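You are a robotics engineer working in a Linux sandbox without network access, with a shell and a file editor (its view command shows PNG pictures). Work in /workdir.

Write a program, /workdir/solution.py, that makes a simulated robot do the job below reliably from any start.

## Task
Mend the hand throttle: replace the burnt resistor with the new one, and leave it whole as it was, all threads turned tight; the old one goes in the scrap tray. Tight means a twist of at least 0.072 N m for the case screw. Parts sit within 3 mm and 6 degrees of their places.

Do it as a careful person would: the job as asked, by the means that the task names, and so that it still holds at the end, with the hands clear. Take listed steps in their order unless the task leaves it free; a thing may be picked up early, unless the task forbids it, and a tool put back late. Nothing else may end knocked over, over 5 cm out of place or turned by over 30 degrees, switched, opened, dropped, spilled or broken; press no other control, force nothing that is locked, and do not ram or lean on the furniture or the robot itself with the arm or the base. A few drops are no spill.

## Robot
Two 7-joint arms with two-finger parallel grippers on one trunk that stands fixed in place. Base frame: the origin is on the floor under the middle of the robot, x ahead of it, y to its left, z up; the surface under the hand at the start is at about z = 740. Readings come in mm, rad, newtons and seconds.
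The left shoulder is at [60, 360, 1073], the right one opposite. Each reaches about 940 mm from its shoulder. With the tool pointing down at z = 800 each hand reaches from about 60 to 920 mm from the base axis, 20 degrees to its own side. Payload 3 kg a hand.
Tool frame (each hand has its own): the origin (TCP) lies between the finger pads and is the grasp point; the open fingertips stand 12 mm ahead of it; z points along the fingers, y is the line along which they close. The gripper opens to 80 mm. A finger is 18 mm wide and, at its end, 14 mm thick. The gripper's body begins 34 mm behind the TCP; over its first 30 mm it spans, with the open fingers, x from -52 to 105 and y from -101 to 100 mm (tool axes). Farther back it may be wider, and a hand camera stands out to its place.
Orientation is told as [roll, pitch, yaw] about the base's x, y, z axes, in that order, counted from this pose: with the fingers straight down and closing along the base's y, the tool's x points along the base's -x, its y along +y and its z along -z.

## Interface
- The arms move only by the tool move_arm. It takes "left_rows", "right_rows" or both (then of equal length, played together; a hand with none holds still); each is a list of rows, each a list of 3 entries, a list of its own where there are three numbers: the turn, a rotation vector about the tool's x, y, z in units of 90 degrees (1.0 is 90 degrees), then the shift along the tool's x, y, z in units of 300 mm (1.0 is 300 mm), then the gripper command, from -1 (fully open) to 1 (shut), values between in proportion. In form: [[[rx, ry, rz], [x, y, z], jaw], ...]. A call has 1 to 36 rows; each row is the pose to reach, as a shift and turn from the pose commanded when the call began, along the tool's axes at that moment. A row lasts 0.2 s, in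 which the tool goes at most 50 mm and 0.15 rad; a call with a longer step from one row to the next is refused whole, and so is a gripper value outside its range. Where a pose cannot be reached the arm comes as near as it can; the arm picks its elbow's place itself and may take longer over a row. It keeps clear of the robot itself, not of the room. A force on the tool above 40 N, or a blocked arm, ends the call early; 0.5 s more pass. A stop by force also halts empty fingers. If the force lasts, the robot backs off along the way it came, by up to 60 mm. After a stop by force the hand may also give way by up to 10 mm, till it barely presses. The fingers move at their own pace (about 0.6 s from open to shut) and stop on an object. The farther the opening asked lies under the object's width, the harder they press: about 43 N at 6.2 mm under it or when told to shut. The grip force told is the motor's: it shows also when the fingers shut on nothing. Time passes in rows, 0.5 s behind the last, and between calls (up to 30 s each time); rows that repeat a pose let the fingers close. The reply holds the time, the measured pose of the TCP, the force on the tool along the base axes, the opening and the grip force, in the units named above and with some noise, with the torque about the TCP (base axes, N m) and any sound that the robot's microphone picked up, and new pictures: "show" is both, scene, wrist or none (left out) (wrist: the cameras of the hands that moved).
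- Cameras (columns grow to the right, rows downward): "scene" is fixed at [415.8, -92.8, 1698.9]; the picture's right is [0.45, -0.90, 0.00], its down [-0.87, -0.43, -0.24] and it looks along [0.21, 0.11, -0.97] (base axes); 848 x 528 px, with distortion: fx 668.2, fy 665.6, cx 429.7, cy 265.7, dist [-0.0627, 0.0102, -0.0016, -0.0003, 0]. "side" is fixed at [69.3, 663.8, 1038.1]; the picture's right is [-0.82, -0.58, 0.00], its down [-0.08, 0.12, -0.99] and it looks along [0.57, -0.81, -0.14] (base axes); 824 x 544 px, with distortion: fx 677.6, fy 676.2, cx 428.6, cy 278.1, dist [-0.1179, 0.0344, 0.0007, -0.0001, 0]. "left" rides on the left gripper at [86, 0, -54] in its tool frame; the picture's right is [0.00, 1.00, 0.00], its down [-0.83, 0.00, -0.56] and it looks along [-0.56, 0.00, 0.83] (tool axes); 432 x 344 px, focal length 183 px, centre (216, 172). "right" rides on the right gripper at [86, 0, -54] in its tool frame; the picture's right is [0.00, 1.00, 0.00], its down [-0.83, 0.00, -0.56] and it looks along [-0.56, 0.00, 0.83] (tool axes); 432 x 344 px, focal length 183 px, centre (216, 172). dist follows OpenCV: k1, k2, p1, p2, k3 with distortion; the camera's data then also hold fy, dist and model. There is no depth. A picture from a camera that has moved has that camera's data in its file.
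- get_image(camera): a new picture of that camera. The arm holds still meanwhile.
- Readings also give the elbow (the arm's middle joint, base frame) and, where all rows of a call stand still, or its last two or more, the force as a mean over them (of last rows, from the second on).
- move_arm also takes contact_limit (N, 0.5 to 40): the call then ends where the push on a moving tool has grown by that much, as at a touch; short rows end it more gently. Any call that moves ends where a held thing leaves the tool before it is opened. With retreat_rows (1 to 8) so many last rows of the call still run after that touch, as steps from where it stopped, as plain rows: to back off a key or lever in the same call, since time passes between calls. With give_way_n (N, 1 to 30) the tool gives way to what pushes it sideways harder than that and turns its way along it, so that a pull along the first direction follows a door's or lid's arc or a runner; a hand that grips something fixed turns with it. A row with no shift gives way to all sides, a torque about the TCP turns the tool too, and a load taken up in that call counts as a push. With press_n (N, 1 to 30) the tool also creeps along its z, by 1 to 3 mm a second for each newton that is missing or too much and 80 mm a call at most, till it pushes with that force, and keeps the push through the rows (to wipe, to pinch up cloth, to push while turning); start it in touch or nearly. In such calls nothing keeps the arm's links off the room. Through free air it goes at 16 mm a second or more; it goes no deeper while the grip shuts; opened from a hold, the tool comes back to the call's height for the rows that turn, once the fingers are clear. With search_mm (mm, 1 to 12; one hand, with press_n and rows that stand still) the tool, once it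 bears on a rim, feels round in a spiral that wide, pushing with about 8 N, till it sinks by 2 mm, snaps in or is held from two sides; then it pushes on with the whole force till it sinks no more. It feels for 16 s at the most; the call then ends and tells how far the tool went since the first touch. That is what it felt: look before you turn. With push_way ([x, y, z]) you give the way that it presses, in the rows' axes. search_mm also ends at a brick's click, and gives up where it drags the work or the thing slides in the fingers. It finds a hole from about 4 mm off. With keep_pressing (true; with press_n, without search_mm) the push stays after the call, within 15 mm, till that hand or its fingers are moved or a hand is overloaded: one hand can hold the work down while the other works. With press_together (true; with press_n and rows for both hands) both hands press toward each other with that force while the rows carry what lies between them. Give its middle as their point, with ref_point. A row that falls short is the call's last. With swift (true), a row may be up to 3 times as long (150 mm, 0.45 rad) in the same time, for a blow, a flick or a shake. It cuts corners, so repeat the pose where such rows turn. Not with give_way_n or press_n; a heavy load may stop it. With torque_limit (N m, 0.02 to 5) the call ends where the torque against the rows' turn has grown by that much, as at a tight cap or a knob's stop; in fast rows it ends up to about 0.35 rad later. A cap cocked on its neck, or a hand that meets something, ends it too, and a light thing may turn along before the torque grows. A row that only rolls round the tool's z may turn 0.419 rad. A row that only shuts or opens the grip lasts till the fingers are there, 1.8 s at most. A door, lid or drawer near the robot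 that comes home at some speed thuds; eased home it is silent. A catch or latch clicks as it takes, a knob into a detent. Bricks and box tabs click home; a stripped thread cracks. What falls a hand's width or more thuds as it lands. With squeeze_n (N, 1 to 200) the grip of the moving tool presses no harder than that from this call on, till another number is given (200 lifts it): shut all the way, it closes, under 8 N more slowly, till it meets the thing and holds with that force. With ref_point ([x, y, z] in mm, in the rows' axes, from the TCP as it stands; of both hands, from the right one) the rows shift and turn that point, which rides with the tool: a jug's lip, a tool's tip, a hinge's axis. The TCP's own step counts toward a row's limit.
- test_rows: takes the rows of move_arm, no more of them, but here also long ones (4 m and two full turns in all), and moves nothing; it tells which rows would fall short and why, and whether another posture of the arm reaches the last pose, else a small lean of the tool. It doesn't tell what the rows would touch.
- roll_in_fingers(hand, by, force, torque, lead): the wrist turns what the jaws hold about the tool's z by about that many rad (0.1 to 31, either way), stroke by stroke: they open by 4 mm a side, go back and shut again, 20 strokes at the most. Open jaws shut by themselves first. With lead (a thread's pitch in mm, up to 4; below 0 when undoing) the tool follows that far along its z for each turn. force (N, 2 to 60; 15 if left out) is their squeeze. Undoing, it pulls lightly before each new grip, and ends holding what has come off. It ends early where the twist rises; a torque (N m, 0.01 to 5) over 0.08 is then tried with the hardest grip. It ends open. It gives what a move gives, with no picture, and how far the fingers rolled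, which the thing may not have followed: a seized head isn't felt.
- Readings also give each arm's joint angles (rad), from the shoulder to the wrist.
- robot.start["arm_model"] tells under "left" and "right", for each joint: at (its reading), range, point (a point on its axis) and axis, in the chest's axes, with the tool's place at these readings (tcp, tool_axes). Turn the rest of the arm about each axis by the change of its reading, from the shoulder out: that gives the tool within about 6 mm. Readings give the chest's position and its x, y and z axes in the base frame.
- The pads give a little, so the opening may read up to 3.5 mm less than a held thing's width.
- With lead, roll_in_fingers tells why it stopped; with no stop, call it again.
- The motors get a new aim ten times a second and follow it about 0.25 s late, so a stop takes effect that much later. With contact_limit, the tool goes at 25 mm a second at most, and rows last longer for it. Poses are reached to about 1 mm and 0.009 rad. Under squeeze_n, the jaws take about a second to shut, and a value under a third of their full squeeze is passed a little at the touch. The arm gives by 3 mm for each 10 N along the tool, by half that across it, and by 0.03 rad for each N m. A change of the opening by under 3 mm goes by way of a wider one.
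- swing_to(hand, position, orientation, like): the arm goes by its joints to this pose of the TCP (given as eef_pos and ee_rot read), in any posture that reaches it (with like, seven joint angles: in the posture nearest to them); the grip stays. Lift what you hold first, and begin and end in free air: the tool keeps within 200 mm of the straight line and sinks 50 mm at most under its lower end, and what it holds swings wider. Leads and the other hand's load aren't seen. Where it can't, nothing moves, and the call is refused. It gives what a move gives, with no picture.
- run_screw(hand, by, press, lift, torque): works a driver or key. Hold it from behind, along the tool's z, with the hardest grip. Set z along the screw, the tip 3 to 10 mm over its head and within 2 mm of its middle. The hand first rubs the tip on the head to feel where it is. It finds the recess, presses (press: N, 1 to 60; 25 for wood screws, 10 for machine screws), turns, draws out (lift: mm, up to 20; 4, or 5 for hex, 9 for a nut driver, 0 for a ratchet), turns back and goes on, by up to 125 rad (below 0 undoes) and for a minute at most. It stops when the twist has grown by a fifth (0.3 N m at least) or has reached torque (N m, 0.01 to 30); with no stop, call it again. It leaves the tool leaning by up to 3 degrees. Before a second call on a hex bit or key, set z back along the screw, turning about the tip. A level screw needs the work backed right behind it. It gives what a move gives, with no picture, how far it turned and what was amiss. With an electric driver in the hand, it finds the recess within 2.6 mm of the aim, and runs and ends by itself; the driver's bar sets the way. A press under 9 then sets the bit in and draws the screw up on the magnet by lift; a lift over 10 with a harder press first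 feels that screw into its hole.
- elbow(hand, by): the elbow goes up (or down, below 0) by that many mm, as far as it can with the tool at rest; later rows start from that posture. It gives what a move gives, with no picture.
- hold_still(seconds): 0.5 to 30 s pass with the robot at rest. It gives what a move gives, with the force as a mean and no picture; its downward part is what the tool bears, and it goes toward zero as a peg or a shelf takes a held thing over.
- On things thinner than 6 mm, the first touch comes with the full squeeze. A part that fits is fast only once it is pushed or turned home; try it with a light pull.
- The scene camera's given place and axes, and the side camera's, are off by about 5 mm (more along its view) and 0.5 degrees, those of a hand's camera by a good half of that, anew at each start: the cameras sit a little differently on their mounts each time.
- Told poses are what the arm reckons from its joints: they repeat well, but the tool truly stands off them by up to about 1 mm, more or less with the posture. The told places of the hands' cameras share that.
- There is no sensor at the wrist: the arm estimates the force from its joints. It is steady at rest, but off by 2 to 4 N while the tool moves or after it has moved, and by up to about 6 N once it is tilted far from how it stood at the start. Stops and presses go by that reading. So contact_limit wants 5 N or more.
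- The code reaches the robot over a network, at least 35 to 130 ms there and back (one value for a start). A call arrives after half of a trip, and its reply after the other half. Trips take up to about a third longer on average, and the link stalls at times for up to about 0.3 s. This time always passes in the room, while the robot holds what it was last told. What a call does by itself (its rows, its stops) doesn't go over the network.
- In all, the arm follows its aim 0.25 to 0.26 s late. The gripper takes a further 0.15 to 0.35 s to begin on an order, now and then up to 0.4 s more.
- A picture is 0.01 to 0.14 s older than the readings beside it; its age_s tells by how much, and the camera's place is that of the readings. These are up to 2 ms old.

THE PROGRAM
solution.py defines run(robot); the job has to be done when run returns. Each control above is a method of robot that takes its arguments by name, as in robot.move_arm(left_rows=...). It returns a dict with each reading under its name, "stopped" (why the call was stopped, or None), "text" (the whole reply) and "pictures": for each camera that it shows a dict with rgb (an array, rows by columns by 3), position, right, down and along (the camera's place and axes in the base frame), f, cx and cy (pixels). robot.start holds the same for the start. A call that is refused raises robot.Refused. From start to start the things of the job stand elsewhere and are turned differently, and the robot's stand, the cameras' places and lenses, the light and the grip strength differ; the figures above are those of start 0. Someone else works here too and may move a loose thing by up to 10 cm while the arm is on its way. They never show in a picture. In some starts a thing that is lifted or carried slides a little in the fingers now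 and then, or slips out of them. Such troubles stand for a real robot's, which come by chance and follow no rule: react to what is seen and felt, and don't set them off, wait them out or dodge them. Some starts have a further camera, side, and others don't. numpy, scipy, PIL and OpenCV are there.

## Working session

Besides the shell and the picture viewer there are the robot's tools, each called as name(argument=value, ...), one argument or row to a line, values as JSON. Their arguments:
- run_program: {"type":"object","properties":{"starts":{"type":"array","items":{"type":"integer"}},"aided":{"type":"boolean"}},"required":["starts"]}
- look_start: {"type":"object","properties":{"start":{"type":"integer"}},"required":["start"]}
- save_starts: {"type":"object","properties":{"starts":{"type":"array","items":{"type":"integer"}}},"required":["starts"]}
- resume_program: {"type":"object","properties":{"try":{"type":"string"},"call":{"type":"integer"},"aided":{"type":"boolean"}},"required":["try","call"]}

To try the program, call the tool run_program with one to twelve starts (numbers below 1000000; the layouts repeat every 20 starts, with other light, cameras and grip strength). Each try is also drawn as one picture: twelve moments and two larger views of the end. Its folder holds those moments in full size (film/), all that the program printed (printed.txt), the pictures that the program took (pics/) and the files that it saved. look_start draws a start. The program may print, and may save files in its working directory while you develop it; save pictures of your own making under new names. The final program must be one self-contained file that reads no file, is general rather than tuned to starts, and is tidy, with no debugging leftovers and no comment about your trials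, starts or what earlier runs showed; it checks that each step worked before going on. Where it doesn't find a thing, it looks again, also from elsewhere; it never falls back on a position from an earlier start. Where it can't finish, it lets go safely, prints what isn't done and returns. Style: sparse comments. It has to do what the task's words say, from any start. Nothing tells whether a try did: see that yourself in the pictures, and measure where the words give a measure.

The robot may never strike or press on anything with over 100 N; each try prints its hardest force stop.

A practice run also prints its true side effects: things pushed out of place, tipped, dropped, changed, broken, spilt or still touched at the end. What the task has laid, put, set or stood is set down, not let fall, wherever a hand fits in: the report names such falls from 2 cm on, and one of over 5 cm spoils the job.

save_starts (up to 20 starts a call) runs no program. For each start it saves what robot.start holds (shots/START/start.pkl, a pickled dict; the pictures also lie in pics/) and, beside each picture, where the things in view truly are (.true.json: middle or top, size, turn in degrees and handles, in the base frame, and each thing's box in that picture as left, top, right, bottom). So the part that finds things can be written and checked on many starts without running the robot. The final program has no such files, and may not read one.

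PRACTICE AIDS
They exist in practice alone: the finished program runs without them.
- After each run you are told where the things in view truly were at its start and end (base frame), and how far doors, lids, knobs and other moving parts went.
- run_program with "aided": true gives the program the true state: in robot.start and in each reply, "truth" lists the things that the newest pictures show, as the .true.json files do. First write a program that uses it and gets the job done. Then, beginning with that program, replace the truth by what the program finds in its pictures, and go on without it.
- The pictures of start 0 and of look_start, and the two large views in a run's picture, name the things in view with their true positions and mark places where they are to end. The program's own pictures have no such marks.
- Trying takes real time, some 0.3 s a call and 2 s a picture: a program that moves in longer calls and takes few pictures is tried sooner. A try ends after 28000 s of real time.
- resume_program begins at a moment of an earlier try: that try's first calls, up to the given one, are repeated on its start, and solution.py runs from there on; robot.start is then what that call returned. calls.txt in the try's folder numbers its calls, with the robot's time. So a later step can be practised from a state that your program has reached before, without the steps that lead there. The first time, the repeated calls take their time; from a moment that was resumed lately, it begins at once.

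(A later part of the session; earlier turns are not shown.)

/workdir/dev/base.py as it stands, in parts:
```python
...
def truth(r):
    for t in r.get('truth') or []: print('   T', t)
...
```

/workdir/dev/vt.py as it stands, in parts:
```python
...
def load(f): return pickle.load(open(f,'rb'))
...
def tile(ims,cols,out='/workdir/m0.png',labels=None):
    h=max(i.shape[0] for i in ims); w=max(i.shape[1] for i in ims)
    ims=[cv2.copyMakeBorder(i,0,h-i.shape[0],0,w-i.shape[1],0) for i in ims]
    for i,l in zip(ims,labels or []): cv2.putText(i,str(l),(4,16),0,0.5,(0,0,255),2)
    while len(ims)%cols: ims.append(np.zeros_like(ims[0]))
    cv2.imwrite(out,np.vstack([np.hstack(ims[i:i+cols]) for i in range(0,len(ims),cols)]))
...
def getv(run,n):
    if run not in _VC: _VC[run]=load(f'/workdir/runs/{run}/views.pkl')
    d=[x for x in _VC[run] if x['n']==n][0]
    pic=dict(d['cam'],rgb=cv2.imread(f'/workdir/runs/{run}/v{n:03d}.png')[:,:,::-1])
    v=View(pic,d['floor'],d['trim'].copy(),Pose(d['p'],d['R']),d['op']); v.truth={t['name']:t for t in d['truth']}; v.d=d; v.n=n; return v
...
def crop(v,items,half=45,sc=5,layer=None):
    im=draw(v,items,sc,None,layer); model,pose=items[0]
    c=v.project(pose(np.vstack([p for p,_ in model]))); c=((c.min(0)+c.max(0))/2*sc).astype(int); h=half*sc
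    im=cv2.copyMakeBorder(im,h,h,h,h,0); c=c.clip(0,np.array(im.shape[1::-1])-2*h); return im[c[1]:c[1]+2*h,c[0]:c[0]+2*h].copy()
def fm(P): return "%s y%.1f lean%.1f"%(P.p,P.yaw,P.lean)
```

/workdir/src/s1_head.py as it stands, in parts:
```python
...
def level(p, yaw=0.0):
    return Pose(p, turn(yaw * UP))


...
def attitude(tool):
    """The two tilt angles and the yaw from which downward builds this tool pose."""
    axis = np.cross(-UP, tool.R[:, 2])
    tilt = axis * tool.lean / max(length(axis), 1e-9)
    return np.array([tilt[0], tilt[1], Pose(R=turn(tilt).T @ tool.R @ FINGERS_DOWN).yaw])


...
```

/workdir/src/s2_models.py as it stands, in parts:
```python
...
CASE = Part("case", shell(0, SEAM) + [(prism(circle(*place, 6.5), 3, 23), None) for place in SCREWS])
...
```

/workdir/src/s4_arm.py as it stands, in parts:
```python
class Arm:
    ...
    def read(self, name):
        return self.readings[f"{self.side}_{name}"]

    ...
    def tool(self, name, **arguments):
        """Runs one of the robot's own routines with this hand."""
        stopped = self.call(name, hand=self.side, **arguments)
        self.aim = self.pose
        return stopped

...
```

```bash
cd /workdir; cat src/s7_screws.py; cat dev/build.sh dev/tail.py dev/lg.sh dev/f.sh dev/vt.py dev/mo.py; ls dev runs
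```

```text
class Job(Handling):
    """The screws, and the order of the work."""

    def __init__(self, robot):
        super().__init__(robot)
        self.cover_heights = {}

    def over_screw(self, place, rise=0.0):
        """The left tool's pose with the fingertips on the cover on either side of a screw."""
        return downward(self.case((*place, COVER_TOP + TIP + rise)), attitude(self.left.aim)[2])

    def head_rise(self, place):
        """How far a screw's head stands above its seated height, by touch."""
        arm = self.left
        arm.go(self.over_screw(place, 14))
        arm.grip(0)
        rise = arm.touch(self.over_screw(place, HEAD_TOP - COVER_TOP + 2.5), doubt=4) + 2.5
        arm.go(self.over_screw(place, 14))
        return rise - self.cover_heights[place]

    def straddle(self, place, rise):
        arm = self.left
        arm.grip(15)
        target = self.over_screw(place, self.cover_heights[place] + 1.3 + rise)
        arm.go(target.raised(6))
        arm.go(arm.steer(target), pace=4)

    def spin(self, place, rise, goal):
        """Turns a screw with the fingers from one height of its head to another."""
        arm, way = self.left, np.sign(rise - goal)
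        arm.roll(arm.roll_room()[int(way < 0)])
        self.straddle(place, rise)
        left_over = abs(rise - goal) / PITCH * 2 * np.pi
        while left_over > 0.3:
            angle = min(left_over, abs(arm.roll_room()[int(way > 0)]))
            left_over -= angle
            sunk = rise - np.clip(rise - way * angle / (2 * np.pi) * PITCH, 0, THREAD)
            rise -= sunk
            if arm.stroke(way * angle, sunk, 200 if way < 0 else 34, back=left_over > 0.3):
                raise Trouble("the hand was stopped while it turned a screw")
        arm.go(arm.aim.raised(10))

    def feel_cover(self, place):
        """The cover's height beside a screw, against its nominal height."""
        arm = self.left
        arm.open_on_the_way(15)
        arm.travel(self.over_screw(place, 14), 55)
        return arm.touch(self.over_screw(place))

    def undo_screws(self):
        arm = self.use(self.left)
        for place in SCREWS:
            self.find_case(arm, THROTTLE)
            self.cover_heights[place] = self.feel_cover(place)
            arm.go(self.over_screw(place, 14))
            rise = 0.0
            for _ in range(4):
                self.spin(place, rise, THREAD + 0.8)
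                rise = self.head_rise(place)
                if rise > THREAD - 0.8:
                    break
                self.find_case(arm, THROTTLE)
                arm.travel(self.over_screw(place, 14), 55)
            else:
                raise Trouble("a screw would not come undone")

    def run_in(self, place):
        arm = self.left
        self.find_case(arm, THROTTLE)
        arm.travel(self.over_screw(place, 14), 55)
        rise = THREAD
        for _ in range(4):
            self.spin(place, rise, 0.0)
            rise = self.head_rise(place)
            if rise < 0.7:
                return
        raise Trouble("a screw would not go in")

    def tighten_by_hand(self, place):
        arm = self.left
        arm.roll(arm.roll_room()[0] + 1.0)
        self.straddle(place, 0.0)
        stopped = arm.tool("roll_in_fingers", by=6.0, force=60, lead=0.01, torque=TWIST)
        arm.jaw = 1 - arm.opening / 40
        arm.go(downward(arm.aim.p + 14 * UP, attitude(arm.aim)[2]))
        return bool(stopped) and "torque asked" in stopped

    def tighten_screws(self):
        self.use(self.left)
        for place in SCREWS:
            self.run_in(place)
            print("tight", self.tighten_by_hand(place))

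    def work(self):
        self.find_throttle()
        self.calibrate(self.right)
        self.calibrate(self.left)
        self.undo_screws()
        self.take_off(COVER)
        self.take_off(TRIGGER)
        self.scrap_burnt()
        self.fit_new()
        self.put_back(TRIGGER, (22, 14), 0)
        self.put_back(COVER, (15, 6), 2)
        self.tighten_screws()
        self.find_case(self.left, THROTTLE)
        self.left.park()


def run(robot):
    try:
        Job(robot).work()
    except Trouble as trouble:
        print("Not done:", trouble)
#!/bin/bash
# build.sh [extra dev files...] ; "final" builds the clean program
cd /workdir
if [ "$1" = final ]; then cat src/s[0-9]_*.py > solution.py; else cat src/s[0-9]_*.py $(for f in "$@"; do echo dev/$f; done) dev/tail.py > solution.py; fi
python3 -m py_compile solution.py && wc -l solution.py


# ---- development logging (not part of the final program) ----
import pickle as _pickle, sys as _sys, traceback as _tb
np.set_printoptions(precision=2, suppress=True, linewidth=200)
_LOG = open("log.txt", "w"); _S = {"n": 0, "truth": [], "views": [], "t": 0}
def _log(*a):
    print(*a, file=_LOG, flush=True)
def _fmt(P):
    a = Rotation.from_matrix(P.R).as_euler("xyz", degrees=True)
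    return "%s r%.1f p%.1f y%.2f" % (P.p, a[0], a[1], a[2])
def _who(n=2, k=3):
    f = _sys._getframe(n); out = []
    while f and len(out) < k:
        if not f.f_code.co_name.startswith(("_", "<")): out.append(f.f_code.co_name)
        f = f.f_back
    return "<".join(out)
class _Robot:
    def __init__(s, r): s._r = r; s.start = r.start; s.Refused = r.Refused
    def __getattr__(s, name):
        def _f(**kw):
            r = getattr(s._r, name)(**kw); _S["n"] += 1
            if r.get("truth") is not None and name == "get_image": _S["truth"] = r["truth"]
            if name == "get_image": return r
            side = kw.get("hand") or ("left" if "left_rows" in kw else "right")
            ex = [l[:150] for l in r["text"].split("\n") if not l.startswith(("clock", "left_", "right_", "chest", "left joints", "right joints"))]
            _S["t"] = r["clock"]
            _log("#%d %.1f %s %s p%s rot%s F%s op%.1f gf%.0f q7 %.2f %s" % (_S["n"], r["clock"], side[0], _who(2, 5), np.array(r[side + "_eef_pos"]) - (0, 0, 746), np.degrees(r[side + "_ee_rot"]).round(1), np.array(r[side + "_force"]), r[side + "_opening"], r[side + "_grip_force"], r[side + "_joint angles"][6], ex or ""))
            return r
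        return _f
_look = Arm.look
def _look2(self):
    v = _look(self); v.n = _S["n"]; v.truth = _S["truth"]
    _S["views"].append(dict(n=v.n, side=self.side, floor=self.floor, trim=self.trim.copy(), p=v.tool.p, R=v.tool.R, op=self.opening, truth=v.truth, who=_who(2, 4), cam={k: x for k, x in v.picture.items() if k != "rgb"}))
    cv2.imwrite("v%03d.png" % v.n, v.picture["rgb"][:, :, ::-1]); _pickle.dump(_S["views"], open("views.pkl", "wb"))
    _log("VIEW %d %s" % (v.n, _who(2, 4)), "; ".join("%s %s y%s t%s" % (t["name"].split()[-1] if "resistor" not in t["name"] else t["name"].split()[0], [int(c) for c in t["centre"]], int(t["yaw"]), t.get("tilt")) for t in v.truth if "centre" in t and not any(w in t["name"] for w in ("leaflet", "board"))))
    return v
Arm.look = _look2
_fit = fit
def fit(views, model, pose, *a, **k):
    P, m = _fit(views, model, pose, *a, **k)
    name = [p.name for p in globals().values() if isinstance(p, Part) and p.pieces is model]
    d = pose.inverse * P
    _log("  FIT", _who(2, 2), name, [getattr(v, "n", 0) for v in views], _fmt(P), "m%.2f" % m, "delta", _fmt(d), k.get("trim", ""))
    return P, m
_spot = spot
def spot(views, part, *a, **k):
    r = _spot(views, part, *a, **k)
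    _log("  SPOT", _who(2, 2), part.name, [(p.p[:2].round().tolist(), round(p.yaw), round(s, 2)) for p, s in r])
    return r
def _wrap(cls, name):
    f = getattr(cls, name)
    def _g(self, *a, **k):
        try:
            r = f(self, *a, **k)
        except Trouble as e:
            _log("  TROUBLE", name, e); raise
        _log("  =", name, *[x.name for x in a if isinstance(x, Part)], "%.2f" % r if isinstance(r, float) else _fmt(r) if isinstance(r, Pose) else r if isinstance(r, (bool, str)) else "", "t=%.0f #%d" % (_S["t"], _S["n"]))
        return r
    setattr(cls, name, _g)
for _n in ("feel", "touch"): _wrap(Arm, _n)
for _c in Job.__mro__[:-1]:
  for _n, _f in list(vars(_c).items()):
    if callable(_f) and not _n.startswith("_") and _n not in ("use", "guesses", "hand_for", "over_screw", "seat_grip", "overview", "at_home", "locate", "carry", "straddle", "grip_for") and not _n.endswith("_grips"): _wrap(_c, _n)
_run = run
def run(robot):
    try:
        _run(_Robot(robot))
    except Exception:
        _log(_tb.format_exc()); print(_tb.format_exc()[-400:])
#!/bin/bash
# lg.sh run_dir [grep pattern] : compact log
sed 's/call<play<//; s/move<//; s/<work//; s/ rot\[/ r[/; s/stopped in row \([0-9]*\) ([a-z]* hand): /S\1 /; s/the force on the tool changed by as much as was asked.*/contact/; s/; the commanded.*//; s/\[ */[/g; s/ *\]/]/g; s/  */ /g; s/ t0//g' /workdir/runs/$1/log.txt
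#!/bin/bash
# f.sh run from-pattern keep-names n : log from a pattern on, with only the named things in the truth
/workdir/dev/lg.sh $1 | awk -v p="$2" '$0~p{f=1} f' | python3 -c "
import sys,re
keep='$3'.split(',')
for l in sys.stdin:
    l=l.rstrip()
    if l.startswith('VIEW'):
        h=l.split(' ',3); l=' '.join(h[:2])+' '+h[2][:24]+' '+'; '.join(t for t in (h[3] if len(h)>3 else '').split('; ') if t.split(' ')[0] in keep)
    l=re.sub(r'<(run|bring|locate|take_off|put_back|fit_new)','',l); l=re.sub(r' q7 \S+','',l); l=l.replace(' r0.0 p0.0','')
    print(l[:${5:-190}])" | head -${4:-60}
import pickle, sys, glob, os
ns={}
for f in sorted(glob.glob('/workdir/src/s[0-9]_*.py')):
    exec(compile(open(f).read(), f, 'exec'), globals())
np.set_printoptions(precision=2, suppress=True, linewidth=160)
def load(f): return pickle.load(open(f,'rb'))
def oldview(f, trim):
    d=load('/workdir/runs/'+f+'.pkl'); v=View(d['pic'],0,trim,Pose(d['p'],d['R']),float(d['op'])); v.d=d; v.tool=Pose(d['p'],d['R']); return v
def draw(v, items=(), sc=2, box=None, layer=None):
    im=np.ascontiguousarray(v.picture['rgb'][:,:,::-1]) if layer is None else cv2.cvtColor((v.colour(layer)*255).astype(np.uint8),cv2.COLOR_GRAY2BGR)
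    im=cv2.resize(im,None,fx=sc,fy=sc,interpolation=cv2.INTER_CUBIC)
    cs,_=cv2.findContours(cv2.resize((v.clear>0.5).astype(np.uint8),None,fx=sc,fy=sc,interpolation=0),cv2.RETR_LIST,cv2.CHAIN_APPROX_NONE); cv2.drawContours(im,cs,-1,(255,128,0),1)
    allp=[]
    for model,pose in items:
        for pts,px,n,c in silhouette(v,model,pose):
            o,w=find_edges(v,px,n,c,2); allp.append(px)
            for a,b,k in zip(px,px+o[:,None]*n,w):
                cv2.circle(im,tuple(((a+.5)*sc-.5).round().astype(int)),1 if sc>2 else 0,(255,0,255),-1)
                if k>.3: cv2.circle(im,tuple(((b+.5)*sc-.5).round().astype(int)),0,(0,255,255),-1)
    if box=='auto' and allp:
        c=(np.vstack(allp).min(0)+np.vstack(allp).max(0))/2*sc; c=np.clip(c,200,np.array(im.shape[1::-1])-200).astype(int)
        im=im[c[1]-200:c[1]+200,c[0]-200:c[0]+200]
    return np.ascontiguousarray(im)
def tile(ims,cols,out='/workdir/m0.png',labels=None):
    h=max(i.shape[0] for i in ims); w=max(i.shape[1] for i in ims)
    ims=[cv2.copyMakeBorder(i,0,h-i.shape[0],0,w-i.shape[1],0) for i in ims]
    for i,l in zip(ims,labels or []): cv2.putText(i,str(l),(4,16),0,0.5,(0,0,255),2)
    while len(ims)%cols: ims.append(np.zeros_like(ims[0]))
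    cv2.imwrite(out,np.vstack([np.hstack(ims[i:i+cols]) for i in range(0,len(ims),cols)]))
def hull_dist(px_corners, q):
    h=px_corners[cv2.convexHull(px_corners.astype(np.float32),returnPoints=False)[:,0]]
    e=np.roll(h,-1,0)-h; n=e[:,::-1]*(1,-1)/(np.linalg.norm(e,axis=1)[:,None]+1e-9); n*=np.sign(np.sum(n*(h-h.mean(0))))
    return (q@n.T-np.sum(h*n,1)).max(1)
def refine(build, x0, sig, iters=(4,3,2,2)):
    """build(x)-> list of (view, model, pose, trim)"""
    x0=np.array(x0,float); x=x0.copy(); sig=np.array(sig,float)
    for r in iters:
        E=[]
        for j,(v,model,pose,trim) in enumerate(build(x)):
            if trim is not None: v.trim=trim
            for k in range(len(model)):
                mk=[(c,col if i==k else None) for i,(c,col) in enumerate(model)]
                for pts,px,n,c in silhouette(v,mk,pose):
                    o,w=find_edges(v,px,n,c,r); E.append((j,k,px+o[:,None]*n,w))
        def f(x):
            B=build(x)
            return np.concatenate([np.arcsinh(2*hull_dist(B[j][0].project(B[j][2](B[j][1][k][0]),B[j][3]),q))*w for j,k,q,w in E]+[(x-x0)/sig])
        s=least_squares(f,x,loss='soft_l1',max_nfev=15,diff_step=None); x=s.x
    print('cost',s.cost/len(s.fun))
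    return x
def rectv(v,P,x0,x1,y0,y1,z,s=10,grid=5):
    X,Y=np.meshgrid(np.arange(x0,x1,1/s),np.arange(y0,y1,1/s),indexing='ij')
    uv=v.project(P(np.stack([X,Y,np.full_like(X,z)],-1))).astype(np.float32)
    im=cv2.remap(np.ascontiguousarray(v.picture['rgb'][:,:,::-1]),uv[...,0],uv[...,1],cv2.INTER_CUBIC)
    if grid:
        for x in range(int(np.ceil(x0/grid))*grid,int(x1),grid):
            cv2.putText(im,str(x),(0,int((x-x0)*s)+4),0,0.35,(0,255,255),1)
            for y in range(int(np.ceil(y0/grid))*grid,int(y1),grid): cv2.circle(im,(int(round((y-y0)*s)),int(round((x-x0)*s))),1,(255,0,255),-1)
        for y in range(int(np.ceil(y0/grid))*grid,int(y1),grid): cv2.putText(im,str(y),(int((y-y0)*s)-8,10),0,0.35,(0,255,255),1)
    return im
_VC={}
def getv(run,n):
    if run not in _VC: _VC[run]=load(f'/workdir/runs/{run}/views.pkl')
    d=[x for x in _VC[run] if x['n']==n][0]
    pic=dict(d['cam'],rgb=cv2.imread(f'/workdir/runs/{run}/v{n:03d}.png')[:,:,::-1])
    v=View(pic,d['floor'],d['trim'].copy(),Pose(d['p'],d['R']),d['op']); v.truth={t['name']:t for t in d['truth']}; v.d=d; v.n=n; return v
def views_of(run,who=''):
    if run not in _VC: _VC[run]=load(f'/workdir/runs/{run}/views.pkl')
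    return [x['n'] for x in _VC[run] if who in x['who']]
def crop(v,items,half=45,sc=5,layer=None):
    im=draw(v,items,sc,None,layer); model,pose=items[0]
    c=v.project(pose(np.vstack([p for p,_ in model]))); c=((c.min(0)+c.max(0))/2*sc).astype(int); h=half*sc
    im=cv2.copyMakeBorder(im,h,h,h,h,0); c=c.clip(0,np.array(im.shape[1::-1])-2*h); return im[c[1]:c[1]+2*h,c[0]:c[0]+2*h].copy()
def fm(P): return "%s y%.1f lean%.1f"%(P.p,P.yaw,P.lean)
import sys, cv2, numpy as np
# usage: mo.py out scale cols files...
out, sc, cols = sys.argv[1], float(sys.argv[2]), int(sys.argv[3])
ims=[]
for f in sys.argv[4:]:
    crop=None
    if ':' in f:
        f,c=f.split(':'); crop=[int(v) for v in c.split(',')]
    im=cv2.imread(f)
    if crop: im=im[crop[1]:crop[3],crop[0]:crop[2]]
    im=cv2.resize(im,None,fx=sc,fy=sc,interpolation=cv2.INTER_CUBIC if sc>1 else cv2.INTER_AREA)
    cv2.putText(im,f.split('/')[-1][:-4],(5,18),0,0.6,(0,0,255),2); ims.append(im)
h=max(i.shape[0] for i in ims); w=max(i.shape[1] for i in ims)
ims=[cv2.copyMakeBorder(i,0,h-i.shape[0],0,w-i.shape[1],0) for i in ims]
while len(ims)%cols: ims.append(np.zeros_like(ims[0]))
cv2.imwrite(out,np.vstack([np.hstack(ims[i:i+cols]) for i in range(0,len(ims),cols)]))
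dev:
base.py
build.sh
e1.py
e10.py
e11.py
e12.py
e13.py
e14.py
e15.py
e2.py
e3.py
e4.py
e5.py
e6.py
e7.py
e8.py
e9.py
f.sh
lg.sh
mk.sh
mo.py
pre1.py
t1.py
t2.py
t3.py
t4.py
t5.py
t6.py
t7.py
tail.py
tools.py
vt.py

runs:
002_start0
003_start0
004_start0
005_start0
006_start0
006_start12
007_start0
008_start0
009_start0
010_start0
011_start0
012_start0
012_start1
012_start10
012_start12
012_start13
012_start2
013_start0
013_start1
014_start0
014_start1
014_start13
015_start1
015_start13
016_start0
016_start1
016_start12
016_start13
017_start0
017_start1
017_start3
017_start5
017_start7
017_start8
018_start0
018_start1
018_start17
018_start2
018_start3
018_start6
018_start7
018_start8
```

View /workdir/start0/pics/000_scene.png

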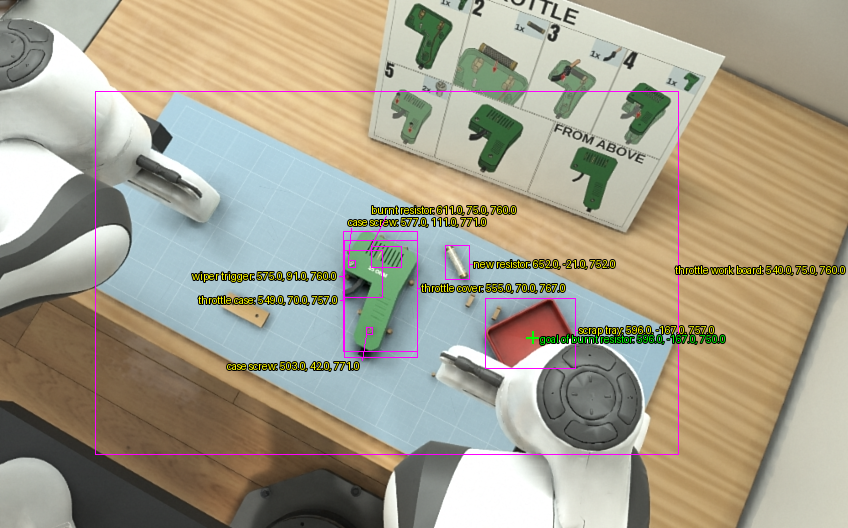

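```bash
cd /workdir; ls runs/018_start0 | head -80 | tr '\n' ' '; cat runs/018_start0/printed.txt; python3 - <<'E'
import json
d=json.load(open('/workdir/shots/0/pics/000_scene.true.json')) if __import__('os').path.exists('/workdir/shots/0/pics/000_scene.true.json') else None
print(json.dumps(d)[:3000])
E
ls shots/0 shots/0/pics; dev/lg.sh 018_start0 | grep -E '^ *=' | grep -v -E 'feel|touch' | head -120; nproc
```

```text
calls.txt film film.png log.txt pics printed.txt solution.py v003.png v012.png v014.png v016.png v018.png v026.png v028.png v030.png v032.png v034.png v062.png v089.png v091.png v093.png v095.png v097.png v102.png v104.png v106.png v108.png v110.png v115.png v117.png v119.png v121.png v123.png v125.png v127.png v132.png v134.png v136.png v138.png v140.png v145.png v147.png v150.png v152.png v154.png v157.png v159.png v161.png v163.png v165.png v170.png v172.png v174.png v176.png v178.png v183.png v185.png v187.png v189.png v193.png v195.png v197.png v202.png v204.png v206.png v208.png v210.png v212.png v216.png v218.png v220.png v222.png v224.png v226.png v231.png v233.png v235.png v237.png v239.png v241.png tight True
tight True
{"time_s": 0.0, "things": [{"name": "new resistor", "centre": [652.0, -21.0, 752.0], "size": [50.0, 13.0, 13.0], "yaw": -127.0, "tilt": 0, "foot_top_z": [746.0, 759.0], "box": [445, 245, 469, 279]}, {"name": "wiper trigger", "centre": [575.0, 91.0, 760.0], "size": [27.0, 83.0, 22.0], "yaw": -90.0, "tilt": 2, "foot_top_z": [748.0, 773.0], "box": [343, 250, 382, 297]}, {"name": "throttle cover", "centre": [555.0, 70.0, 767.0], "size": [101.0, 152.0, 16.0], "yaw": -90.0, "tilt": 0, "foot_top_z": [759.0, 775.0], "box": [343, 231, 417, 351]}, {"name": "case screw", "centre": [577.0, 111.0, 771.0], "size": [9.0, 9.0, 16.0], "yaw":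 -90.0, "tilt": 0, "foot_top_z": [763.0, 779.0], "box": [348, 260, 355, 267]}, {"name": "case screw", "centre": [503.0, 42.0, 771.0], "size": [9.0, 9.0, 16.0], "yaw": -90.0, "tilt": 0, "foot_top_z": [763.0, 779.0], "box": [366, 327, 372, 334]}, {"name": "burnt resistor", "centre": [611.0, 75.0, 760.0], "size": [50.0, 13.0, 13.0], "yaw": -90.0, "tilt": 0, "foot_top_z": [753.0, 766.0], "box": [371, 246, 401, 267]}, {"name": "scrap tray inside", "top": [596.0, -167.0, 750.0], "size": [100.0, 76.0], "yaw": -37.0}, {"name": "stubby screwdriver", "centre": [559.0, 371.0, 794.0], "size": [95.0, 36.0, 33.0], "yaw": 76.0, "tilt": 87, "foot_top_z": [745.0, 843.0], "handles": [[558.0, 369.0, 820.0]]}, {"name": "scrap tray", "centre": [596.0, -167.0, 757.0], "size": [110.0, 85.0, 22.0], "yaw": -37.0, "tilt": 0, "foot_top_z": [746.0, 768.0], "box": [485, 298, 575, 368]}, {"name": "throttle work board", "centre": [540.0, 75.0, 760.0], "size": [860.0, 330.0, 40.0], "yaw": -90.0, "tilt": 0, "foot_top_z": [740.0, 780.0], "box": [95, 91, 678, 454]}, {"name": "throttle case", "centre": [549.0, 70.0, 757.0], "size": [101.0, 164.0, 23.0], "yaw": -90.0, "tilt": 0, "foot_top_z": [746.0, 769.0], "box": [344, 240, 417, 357]}]}
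shots/0:
pics
start.pkl

shots/0/pics:
000_left.json
000_left.png
000_left.true.json
000_right.json
000_right.png
000_right.true.json
000_scene.json
000_scene.png
000_scene.true.json
000_side.json
000_side.png
000_side.true.json
 = find_throttle t=6 #3
 = calibrate t=33 #18
 = calibrate t=59 #32
 = find_case throttle t=60 #34
 = spin t=134 #53
 = head_rise 4.80 t=140 #59
 = find_case throttle t=146 #62
 = spin t=220 #81
 = head_rise 4.30 t=226 #87
 = undo_screws t=226 #87
 = measure cover [541.53 76.24 0.14] r-0.1 p0.3 y0.24 t=232 #91
 = find_case throttle t=233 #93
 = free_place cover [551.35 216. -13.] r0.0 p0.0 y0.29 t=237 #97
 = check_hold 0.87 t=244 #102
 = check_hold 0.68 t=245 #104
 = pick cover t=245 #104
 = check_hold 1.15 t=247 #106
 = check_hold 0.35 t=249 #108
 = check_hold 0.49 t=251 #110
 = let_go t=254 #113
 = lower t=254 #113
 = lay_down t=254 #113
 = measure cover [551.51 215.5 -13.] r0.0 p0.0 y0.35 t=260 #117
 = bring cover t=260 #117
 = take_off cover t=260 #117
 = measure trigger [580.49 88.09 3.35] r-0.1 p-2.0 y-1.76 t=265 #121
 = find_case case t=266 #123
 = free_place trigger [491.23 116.02 0.] r0.0 p0.0 y-1.76 t=270 #127
 = check_hold 1.82 t=276 #132
 = check_hold 4.92 t=278 #134
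 = pick trigger t=278 #134
 = check_hold 2.45 t=279 #136
 = check_hold 2.97 t=282 #138
 = check_hold 1.73 t=283 #140
 = let_go t=287 #143
 = lower t=287 #143
 = lay_down t=287 #143
 = measure trigger [491.97 116.14 0.] r0.0 p0.0 y-0.26 t=292 #147
 = bring trigger t=292 #147
 = take_off trigger t=292 #147
 = measure scrap tray [595.47 -167.65 0.] r0.0 p0.0 y143.72 t=304 #154
 = measure burnt resistor [611.67 78.01 14.1] r0.0 p0.9 y90.43 t=314 #159
 = find_case case t=316 #161
 = free_place burnt resistor [560.14 -23.49 6.5] r0.0 p0.0 y90.37 t=322 #165
 = check_hold 3.10 t=327 #170
 = check_hold 6.25 t=329 #172
 = pick burnt resistor t=329 #172
 = check_hold 0.00 t=331 #174
 = check_hold 0.00 t=333 #176
 = check_hold 0.00 t=335 #178
 = let_go t=339 #181
 = lower t=339 #181
 = measure burnt resistor [597.39 -164.81 9.78] r-0.0 p-1.8 y90.26 t=344 #185
 = find_case case t=346 #187
 = bring burnt resistor t=346 #187
 = scrap_burnt t=346 #187
 = measure new resistor [652.58 -20.98 6.5] r0.0 p0.0 y52.51 t=363 #195
 = find_case case t=367 #197
 = check_hold 1.07 t=373 #202
 = check_hold 1.15 t=374 #204
 = pick new resistor t=374 #204
 = check_hold 1.37 t=377 #206
 = check_hold 1.80 t=378 #208
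 = check_hold 3.29 t=380 #210
 = check_hold 3.49 t=381 #212
 = let_go t=384 #214
 = lower t=384 #214
 = measure new resistor [612.63 76.38 14.82] r0.0 p3.5 y90.31 t=389 #218
 = find_case case t=391 #220
 = bring new resistor t=391 #220
 = fit_new t=391 #220
 = measure trigger [491.95 116.32 0.] r0.0 p0.0 y-0.26 t=395 #224
 = find_case case t=397 #226
 = check_hold 1.91 t=402 #231
 = check_hold 1.22 t=404 #233
 = pick trigger t=404 #233
 = check_hold 4.84 t=405 #235
 = check_hold 3.26 t=406 #237
 = check_hold 2.70 t=408 #239
 = check_hold 2.21 t=410 #241
 = let_go t=412 #243
 = lower t=412 #243
 = measure trigger [579.96 87.31 4.12] r-1.5 p-2.4 y-0.34 t=417 #247
 = find_case case t=420 #249
 = bring trigger t=420 #249
 = put_back trigger t=420 #249
 = measure cover [551.48 215.59 -13.] r0.0 p0.0 y0.34 t=426 #253
 = find_case case t=428 #255
 = check_hold 0.99 t=435 #260
 = check_hold 0.68 t=436 #262
 = pick cover t=436 #262
 = check_hold 0.76 t=439 #264
 = check_hold 0.93 t=440 #266
 = check_hold 0.99 t=442 #268
 = check_hold 0.95 t=443 #270
 = let_go t=447 #273
 = lower t=447 #273
 = measure cover [541.18 75.26 0.32] r-0.3 p0.5 y-0.30 t=452 #277
 = find_case throttle t=453 #279
 = bring cover t=453 #279
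 = put_back cover t=453 #279
 = find_case throttle t=454 #281
 = spin t=518 #295
 = head_rise -0.00 t=524 #300
 = run_in t=524 #300
 = tighten_by_hand True t=542 #306
 = find_case throttle t=543 #308
 = spin t=608 #322
 = head_rise -0.10 t=613 #327
 = run_in t=613 #327
 = tighten_by_hand True t=632 #333
 = tighten_screws t=632 #333
 = find_case throttle t=634 #335
 = work t=637 #336
2
```

```bash
cd /workdir; R=runs/018_start0; python3 dev/mo.py m0.png 1.2 3 $R/v093.png $R/v104.png $R/v123.png $R/v132.png $R/v161.png $R/v170.png $R/v202.png $R/v210.png $R/v220.png; free -g; cat runs/018_start0/calls.txt | head -5; ls runs/018_start0/film
```

```text
               total        used        free      shared  buff/cache   available
Mem:               3           0           3           0           0           3
Swap:              0           0           0
1 2.6 s move_arm
2 6.1 s move_arm
3 6.2 s get_image
4 8.8 s move_arm
5 12.8 s move_arm
00_0s.png
01_31s.png
02_62s.png
03_90s.png
04_117s.png
05_146s.png
06_203s.png
07_257s.png
08_326s.png
09_404s.png
10_541s.png
11_637s.png
```

View /workdir/m0.png

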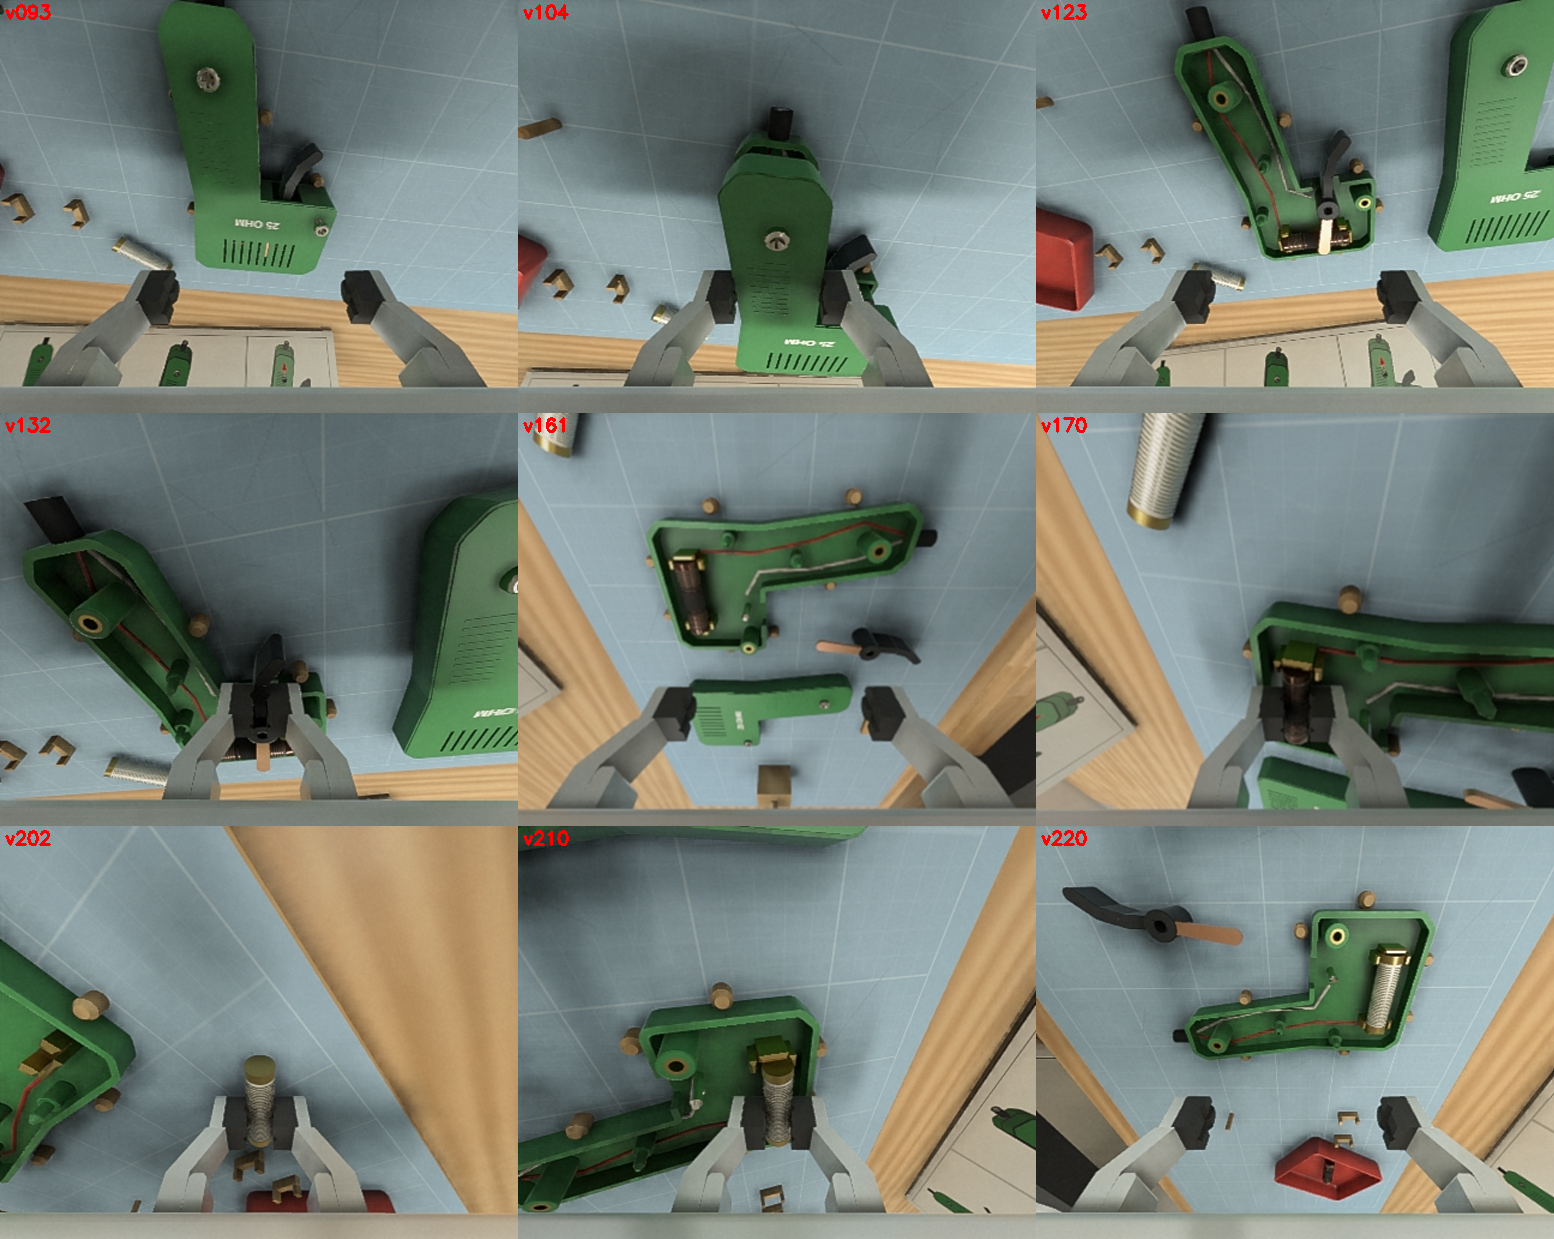

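```bash
cd /workdir; cat > dev/t8.py <<'E'
exec(open('/workdir/dev/vt.py').read())
import re
ims=[];lab=[]
for run in ['018_start0','018_start1','018_start2','018_start6','018_start8','018_start17','018_start3']:
    for l in open(f'/workdir/runs/{run}/log.txt'):
        m=re.match(r"  FIT find_case\S* \['case'\] \[(\d+)\] \[(.*?)\] r\S+ p\S+ y(\S+) m(\S+)",l)
        if m:
            n=int(m[1]); P=level([float(x) for x in m[2].split()],float(m[3])); v=getv(run,n)
            t=v.truth.get('throttle case',{})
            print(run,n,v.d['side'],fm(P),m[4],'tool',v.tool.p,round(attitude(v.tool)[2]),t.get('centre'),t.get('yaw'))
            if len(ims)<12 and run in('018_start0','018_start6') : ims.append(crop(v,[(CASE.pieces,P)],100,2)); lab.append(f'{run} {n} {m[4]}')
tile(ims,4,labels=lab)
E
python3 dev/t8.py
```

```text
018_start0 123 left [541.23  76.02   0.  ] y0.4 lean0.0 0.63 tool [580.8  66.7  85.1] -10 [550.0, 71.0, 757.0] -90.0
018_start0 161 right [540.14  76.51   0.  ] y0.4 lean0.0 0.72 tool [556.2  96.4  85.5] 91 [550.0, 72.0, 757.0] -90.0
018_start0 187 right [539.85  76.9    0.  ] y0.4 lean0.0 0.72 tool [555.4  96.4  85.3] 90 [550.0, 72.0, 757.0] -90.0
018_start0 197 left [541.87  75.93   0.  ] y-0.1 lean0.0 0.88 tool [543.9  50.2  85. ] -120 [550.0, 72.0, 757.0] -90.0
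018_start0 220 left [541.8   75.81   0.  ] y-0.4 lean0.0 0.81 tool [557.5  45.6  84.6] -90 [550.0, 71.0, 757.0] -90.0
018_start0 226 left [541.2   75.63   0.  ] y-0.0 lean0.0 0.70 tool [582.1  67.3  85. ] -8 [550.0, 71.0, 757.0] -90.0
018_start0 249 left [540.94  75.55   0.  ] y0.2 lean0.0 0.67 tool [582.1  66.9  85. ] -10 [550.0, 71.0, 757.0] -90.0
018_start0 255 left [540.71  75.64   0.  ] y-0.1 lean0.0 0.78 tool [582.3  75.4  84.8] 8 [550.0, 71.0, 757.0] -90.0
018_start1 122 left [588.77  22.9    0.  ] y0.3 lean0.0 0.70 tool [629.2  15.2  85.2] -10 [599.0, 20.0, 757.0] -90.0
018_start1 160 right [588.64  25.83   0.  ] y0.1 lean0.0 0.58 tool [603.8  42.7  84.7] 90 [599.0, 20.0, 757.0] -90.0
018_start1 187 right [587.75  26.69   0.  ] y-0.3 lean0.0 0.65 tool [603.4  46.   84.3] 90 [598.0, 20.0, 757.0] -90.0
018_start1 196 left [587.88  24.17   0.  ] y-0.4 lean0.0 0.85 tool [621.7   4.8  84.8] -45 [598.0, 20.0, 757.0] -90.0
018_start1 226 left [587.19  28.51   0.  ] y-2.6 lean0.0 0.05 tool [622.4   3.3  85.1] -39 [585.0, 8.0, 757.0] -92.0
018_start1 226 left [575.    11.56   0.  ] y-2.3 lean0.0 0.81 tool [622.4   3.3  85.1] -39 [585.0, 8.0, 757.0] -92.0
018_start1 249 left [575.55  11.38   0.  ] y-2.7 lean0.0 0.87 tool [590.1 -18.4  84.3] -92 [585.0, 8.0, 757.0] -92.0
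018_start1 276 left [575.69  11.76   0.  ] y-2.3 lean0.0 0.93 tool [589.6 -18.4  85.4] -93 [585.0, 8.0, 757.0] -92.0
018_start1 303 left [575.97  11.71   0.  ] y-2.1 lean0.0 0.93 tool [589.8 -18.6  84.8] -92 [586.0, 8.0, 757.0] -92.0
018_start1 330 left [576.39  12.02   0.  ] y-2.0 lean0.0 0.90 tool [590.3 -18.5  85.1] -92 [586.0, 8.0, 757.0] -92.0
018_start1 357 left [577.11  11.71   0.  ] y-1.8 lean0.0 0.87 tool [591.  -18.1  84.4] -92 [587.0, 8.0, 757.0] -91.0
018_start2 123 left [537.91  75.55   0.  ] y0.2 lean0.0 0.69 tool [578.6  67.5  85.1] -9 [549.0, 71.0, 757.0] -90.0
018_start2 160 right [537.77  78.18   0.  ] y0.4 lean0.0 0.61 tool [552.9  95.6  84.3] 91 [549.0, 71.0, 757.0] -90.0
018_start2 194 right [537.54  77.62   0.  ] y0.5 lean0.0 0.64 tool [552.9  98.3  84.5] 90 [548.0, 71.0, 757.0] -90.0
018_start2 215 right [537.58  77.17   0.  ] y0.4 lean0.0 0.65 tool [552.8  99.   85.3] 90 [548.0, 71.0, 757.0] -90.0
018_start2 224 left [538.23  76.55   0.  ] y-0.0 lean0.0 0.88 tool [555.2  47.7  85.1] -83 [548.0, 71.0, 757.0] -90.0
018_start2 235 left [537.94  76.62   0.  ] y-0.1 lean0.0 0.89 tool [557.6  47.3  85.2] -81 [548.0, 71.0, 757.0] -90.0
018_start2 246 left [538.    76.33   0.  ] y0.1 lean0.0 0.90 tool [557.   46.5  84.7] -81 [548.0, 71.0, 757.0] -90.0
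018_start2 257 left [537.92  76.56   0.  ] y0.0 lean0.0 0.89 tool [557.1  46.8  85.1] -81 [548.0, 71.0, 757.0] -90.0
018_start2 268 left [537.85  76.38   0.  ] y0.1 lean0.0 0.90 tool [557.4  47.1  85.3] -81 [548.0, 71.0, 757.0] -90.0
018_start2 279 left [537.54  76.65   0.  ] y0.0 lean0.0 0.90 tool [557.5  46.4  85.1] -80 [548.0, 71.0, 757.0] -90.0
018_start2 290 left [537.65  76.69   0.  ] y0.0 lean0.0 0.91 tool [556.7  47.2  85.6] -80 [548.0, 71.0, 757.0] -90.0
018_start6 123 right [739.49 -23.88   0.  ] y0.1 lean0.0 0.63 tool [775.4 -35.   85.4] -10 [750.0, -29.0, 757.0] -90.0
018_start6 165 right [740.04 -21.77   0.  ] y0.0 lean0.0 0.62 tool [754.9  -4.1  84.1] 90 [750.0, -29.0, 757.0] -90.0
018_start6 198 right [739.98 -22.16   0.  ] y-0.0 lean0.0 0.67 tool [755.8  -2.5  85.2] 90 [750.0, -29.0, 757.0] -90.0
018_start6 220 right [739.96 -21.85   0.  ] y-0.1 lean0.0 0.65 tool [755.5  -1.7  84.9] 90 [750.0, -29.0, 757.0] -90.0
018_start6 228 right [739.39 -23.61   0.  ] y0.0 lean0.0 0.80 tool [775.9 -37.7  84.8] -23 [750.0, -29.0, 757.0] -90.0
018_start6 254 right [739.71 -23.65   0.  ] y-0.0 lean0.0 0.79 tool [777.4 -38.   85.6] -21 [750.0, -29.0, 757.0] -90.0
018_start6 277 right [739.55 -22.21   0.  ] y0.3 lean0.0 0.67 tool [755.1  -3.3  85.6] 90 [749.0, -29.0, 757.0] -90.0
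018_start6 284 left [739.8  -23.63   0.  ] y0.7 lean0.0 0.64 tool [741.4 -24.3  83.6] -39 [749.0, -29.0, 757.0] -90.0
018_start6 315 right [738.68 -23.75   0.  ] y-0.2 lean0.0 0.87 tool [773.  -31.7  85. ] 0 [749.0, -28.0, 757.0] -90.0
018_start6 330 left [739.39 -24.11   0.  ] y0.2 lean0.0 0.67 tool [747.2 -15.3  84.9] -10 [749.0, -28.0, 757.0] -90.0
018_start6 354 right [739.17 -24.33   0.  ] y0.4 lean0.0 0.66 tool [774.8 -34.7  84.6] -10 [749.0, -29.0, 757.0] -90.0
018_start6 361 left [739.46 -24.59   0.  ] y0.4 lean0.0 0.81 tool [754.6  -2.5  84.6] 38 [749.0, -29.0, 757.0] -90.0
018_start8 119 left [689.61  74.9    0.  ] y1.1 lean0.0 0.70 tool [729.7  66.4  85.4] -9 [699.0, 70.0, 757.0] -89.0
018_start8 157 left [689.69  74.86   0.  ] y0.3 lean0.0 0.81 tool [704.9  46.1  85.4] -89 [699.0, 70.0, 757.0] -89.0
018_start8 184 right [689.4   74.51   0.  ] y-0.2 lean0.0 0.67 tool [702.1  92.5  86. ] 90 [699.0, 70.0, 757.0] -89.0
018_start8 206 right [689.54  74.6    0.  ] y-0.2 lean0.0 0.65 tool [702.6  92.9  85.8] 89 [699.0, 70.0, 757.0] -89.0
018_start8 214 right [689.84  74.35   0.  ] y-0.4 lean0.0 0.79 tool [722.6  62.4  85.5] -8 [699.0, 70.0, 757.0] -89.0
018_start8 248 left [684.17  75.41   0.  ] y2.0 lean0.0 0.17 tool [729.1  65.4  85.3] -7 [680.0, 47.0, 757.0] -93.0
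018_start8 248 left [687.99 192.72   0.  ] y-0.0 lean0.0 0.56 tool [729.1  65.4  85.3] -7 [680.0, 47.0, 757.0] -93.0
018_start8 276 left [685.12 184.37   0.  ] y-1.0 lean0.0 0.54 tool [727.6 184.7  84.8] -6 [680.0, 46.0, 757.0] -92.0
018_start8 276 left [682.84 183.07   0.  ] y-0.9 lean0.0 0.62 tool [727.6 184.7  84.8] -6 [680.0, 46.0, 757.0] -92.0
018_start8 305 left [680.87 174.13   0.  ] y-0.8 lean0.0 0.64 tool [721.9 174.1  84.7] -7 [678.0, 38.0, 757.0] -92.0
018_start8 334 left [680.39 173.88   0.  ] y-1.5 lean0.0 0.12 tool [720.8 165.7  85.5] -7 [677.0, 35.0, 757.0] -92.0
018_start8 334 left [676.66 159.63   0.  ] y-1.9 lean0.0 0.51 tool [720.8 165.7  85.5] -7 [677.0, 35.0, 757.0] -92.0
018_start8 336 left [679.34 173.21   0.  ] y-1.6 lean0.0 0.15 tool [713.  150.5 129.8] -47 [677.0, 35.0, 757.0] -92.0
018_start8 336 left [677.8  160.71   0.  ] y-2.1 lean0.0 0.81 tool [713.  150.5 129.8] -47 [677.0, 35.0, 757.0] -92.0
018_start8 365 left [674.96 154.53   0.  ] y-2.3 lean0.0 0.62 tool [717.9 151.6  85.1] -7 [675.0, 33.0, 757.0] -92.0
018_start8 394 left [672.71 144.94   0.  ] y-2.9 lean0.0 0.58 tool [714.5 145.5  85.2] -7 [673.0, 27.0, 757.0] -92.0
018_start17 120 left [741.01  74.48   0.  ] y1.0 lean0.0 0.70 tool [781.1  68.6  83.6] -9 [751.0, 71.0, 757.0] -89.0
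018_start17 158 left [741.56  75.12   0.  ] y-0.4 lean0.0 0.89 tool [757.3  45.2  85. ] -89 [751.0, 71.0, 757.0] -90.0
018_start17 185 right [740.68  74.87   0.  ] y0.2 lean0.0 0.71 tool [714.7  66.4  83.9] 89 [751.0, 71.0, 757.0] -90.0
018_start17 207 right [740.67  74.97   0.  ] y0.2 lean0.0 0.73 tool [714.1  66.5  84.4] 89 [751.0, 71.0, 757.0] -90.0
018_start17 223 left [741.28  75.15   0.  ] y-0.3 lean0.0 0.78 tool [756.5  45.   85.7] -88 [751.0, 71.0, 757.0] -90.0
018_start17 234 left [741.27  74.98   0.  ] y-0.4 lean0.0 0.87 tool [756.6  45.1  85.3] -90 [751.0, 71.0, 757.0] -90.0
018_start17 245 left [741.52  74.84   0.  ] y-0.5 lean0.0 0.83 tool [756.6  45.3  85. ] -90 [751.0, 71.0, 757.0] -90.0
018_start17 256 left [741.64  75.18   0.  ] y-0.5 lean0.0 0.90 tool [756.7  44.4  85.1] -90 [751.0, 71.0, 757.0] -90.0
018_start17 267 left [741.4   75.05   0.  ] y-0.4 lean0.0 0.79 tool [756.9  45.6  85.4] -90 [751.0, 71.0, 757.0] -90.0
018_start17 278 left [741.56  75.53   0.  ] y-0.4 lean0.0 0.78 tool [756.9  45.2  84.5] -90 [751.0, 71.0, 757.0] -90.0
018_start17 289 left [741.66  74.96   0.  ] y-0.5 lean0.0 0.86 tool [757.4  45.9  85.9] -90 [751.0, 71.0, 757.0] -90.0
018_start3 119 left [691.63  24.92   0.  ] y0.2 lean0.0 0.68 tool [731.3  16.1  85.2] -10 [700.0, 21.0, 757.0] -90.0
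018_start3 134 left [691.54  24.83   0.  ] y0.2 lean0.0 0.78 tool [731.2  14.2  84. ] -15 [700.0, 21.0, 757.0] -90.0
018_start3 149 left [691.3   24.97   0.  ] y0.2 lean0.0 0.77 tool [731.3  13.8  83.8] -15 [700.0, 21.0, 757.0] -90.0
018_start3 164 left [691.38  24.94   0.  ] y0.3 lean0.0 0.77 tool [731.1  13.7  84. ] -15 [700.0, 21.0, 757.0] -90.0
018_start3 179 left [691.26  24.8    0.  ] y0.3 lean0.0 0.78 tool [730.5  13.5  85. ] -15 [700.0, 21.0, 757.0] -90.0
018_start3 194 left [690.7   23.64   0.  ] y0.2 lean0.0 0.82 tool [731.4  14.7  84. ] -15 [700.0, 21.0, 757.0] -90.0
018_start3 209 left [691.58  25.12   0.  ] y0.2 lean0.0 0.75 tool [730.5  12.1  85.7] -15 [700.0, 21.0, 757.0] -90.0
```

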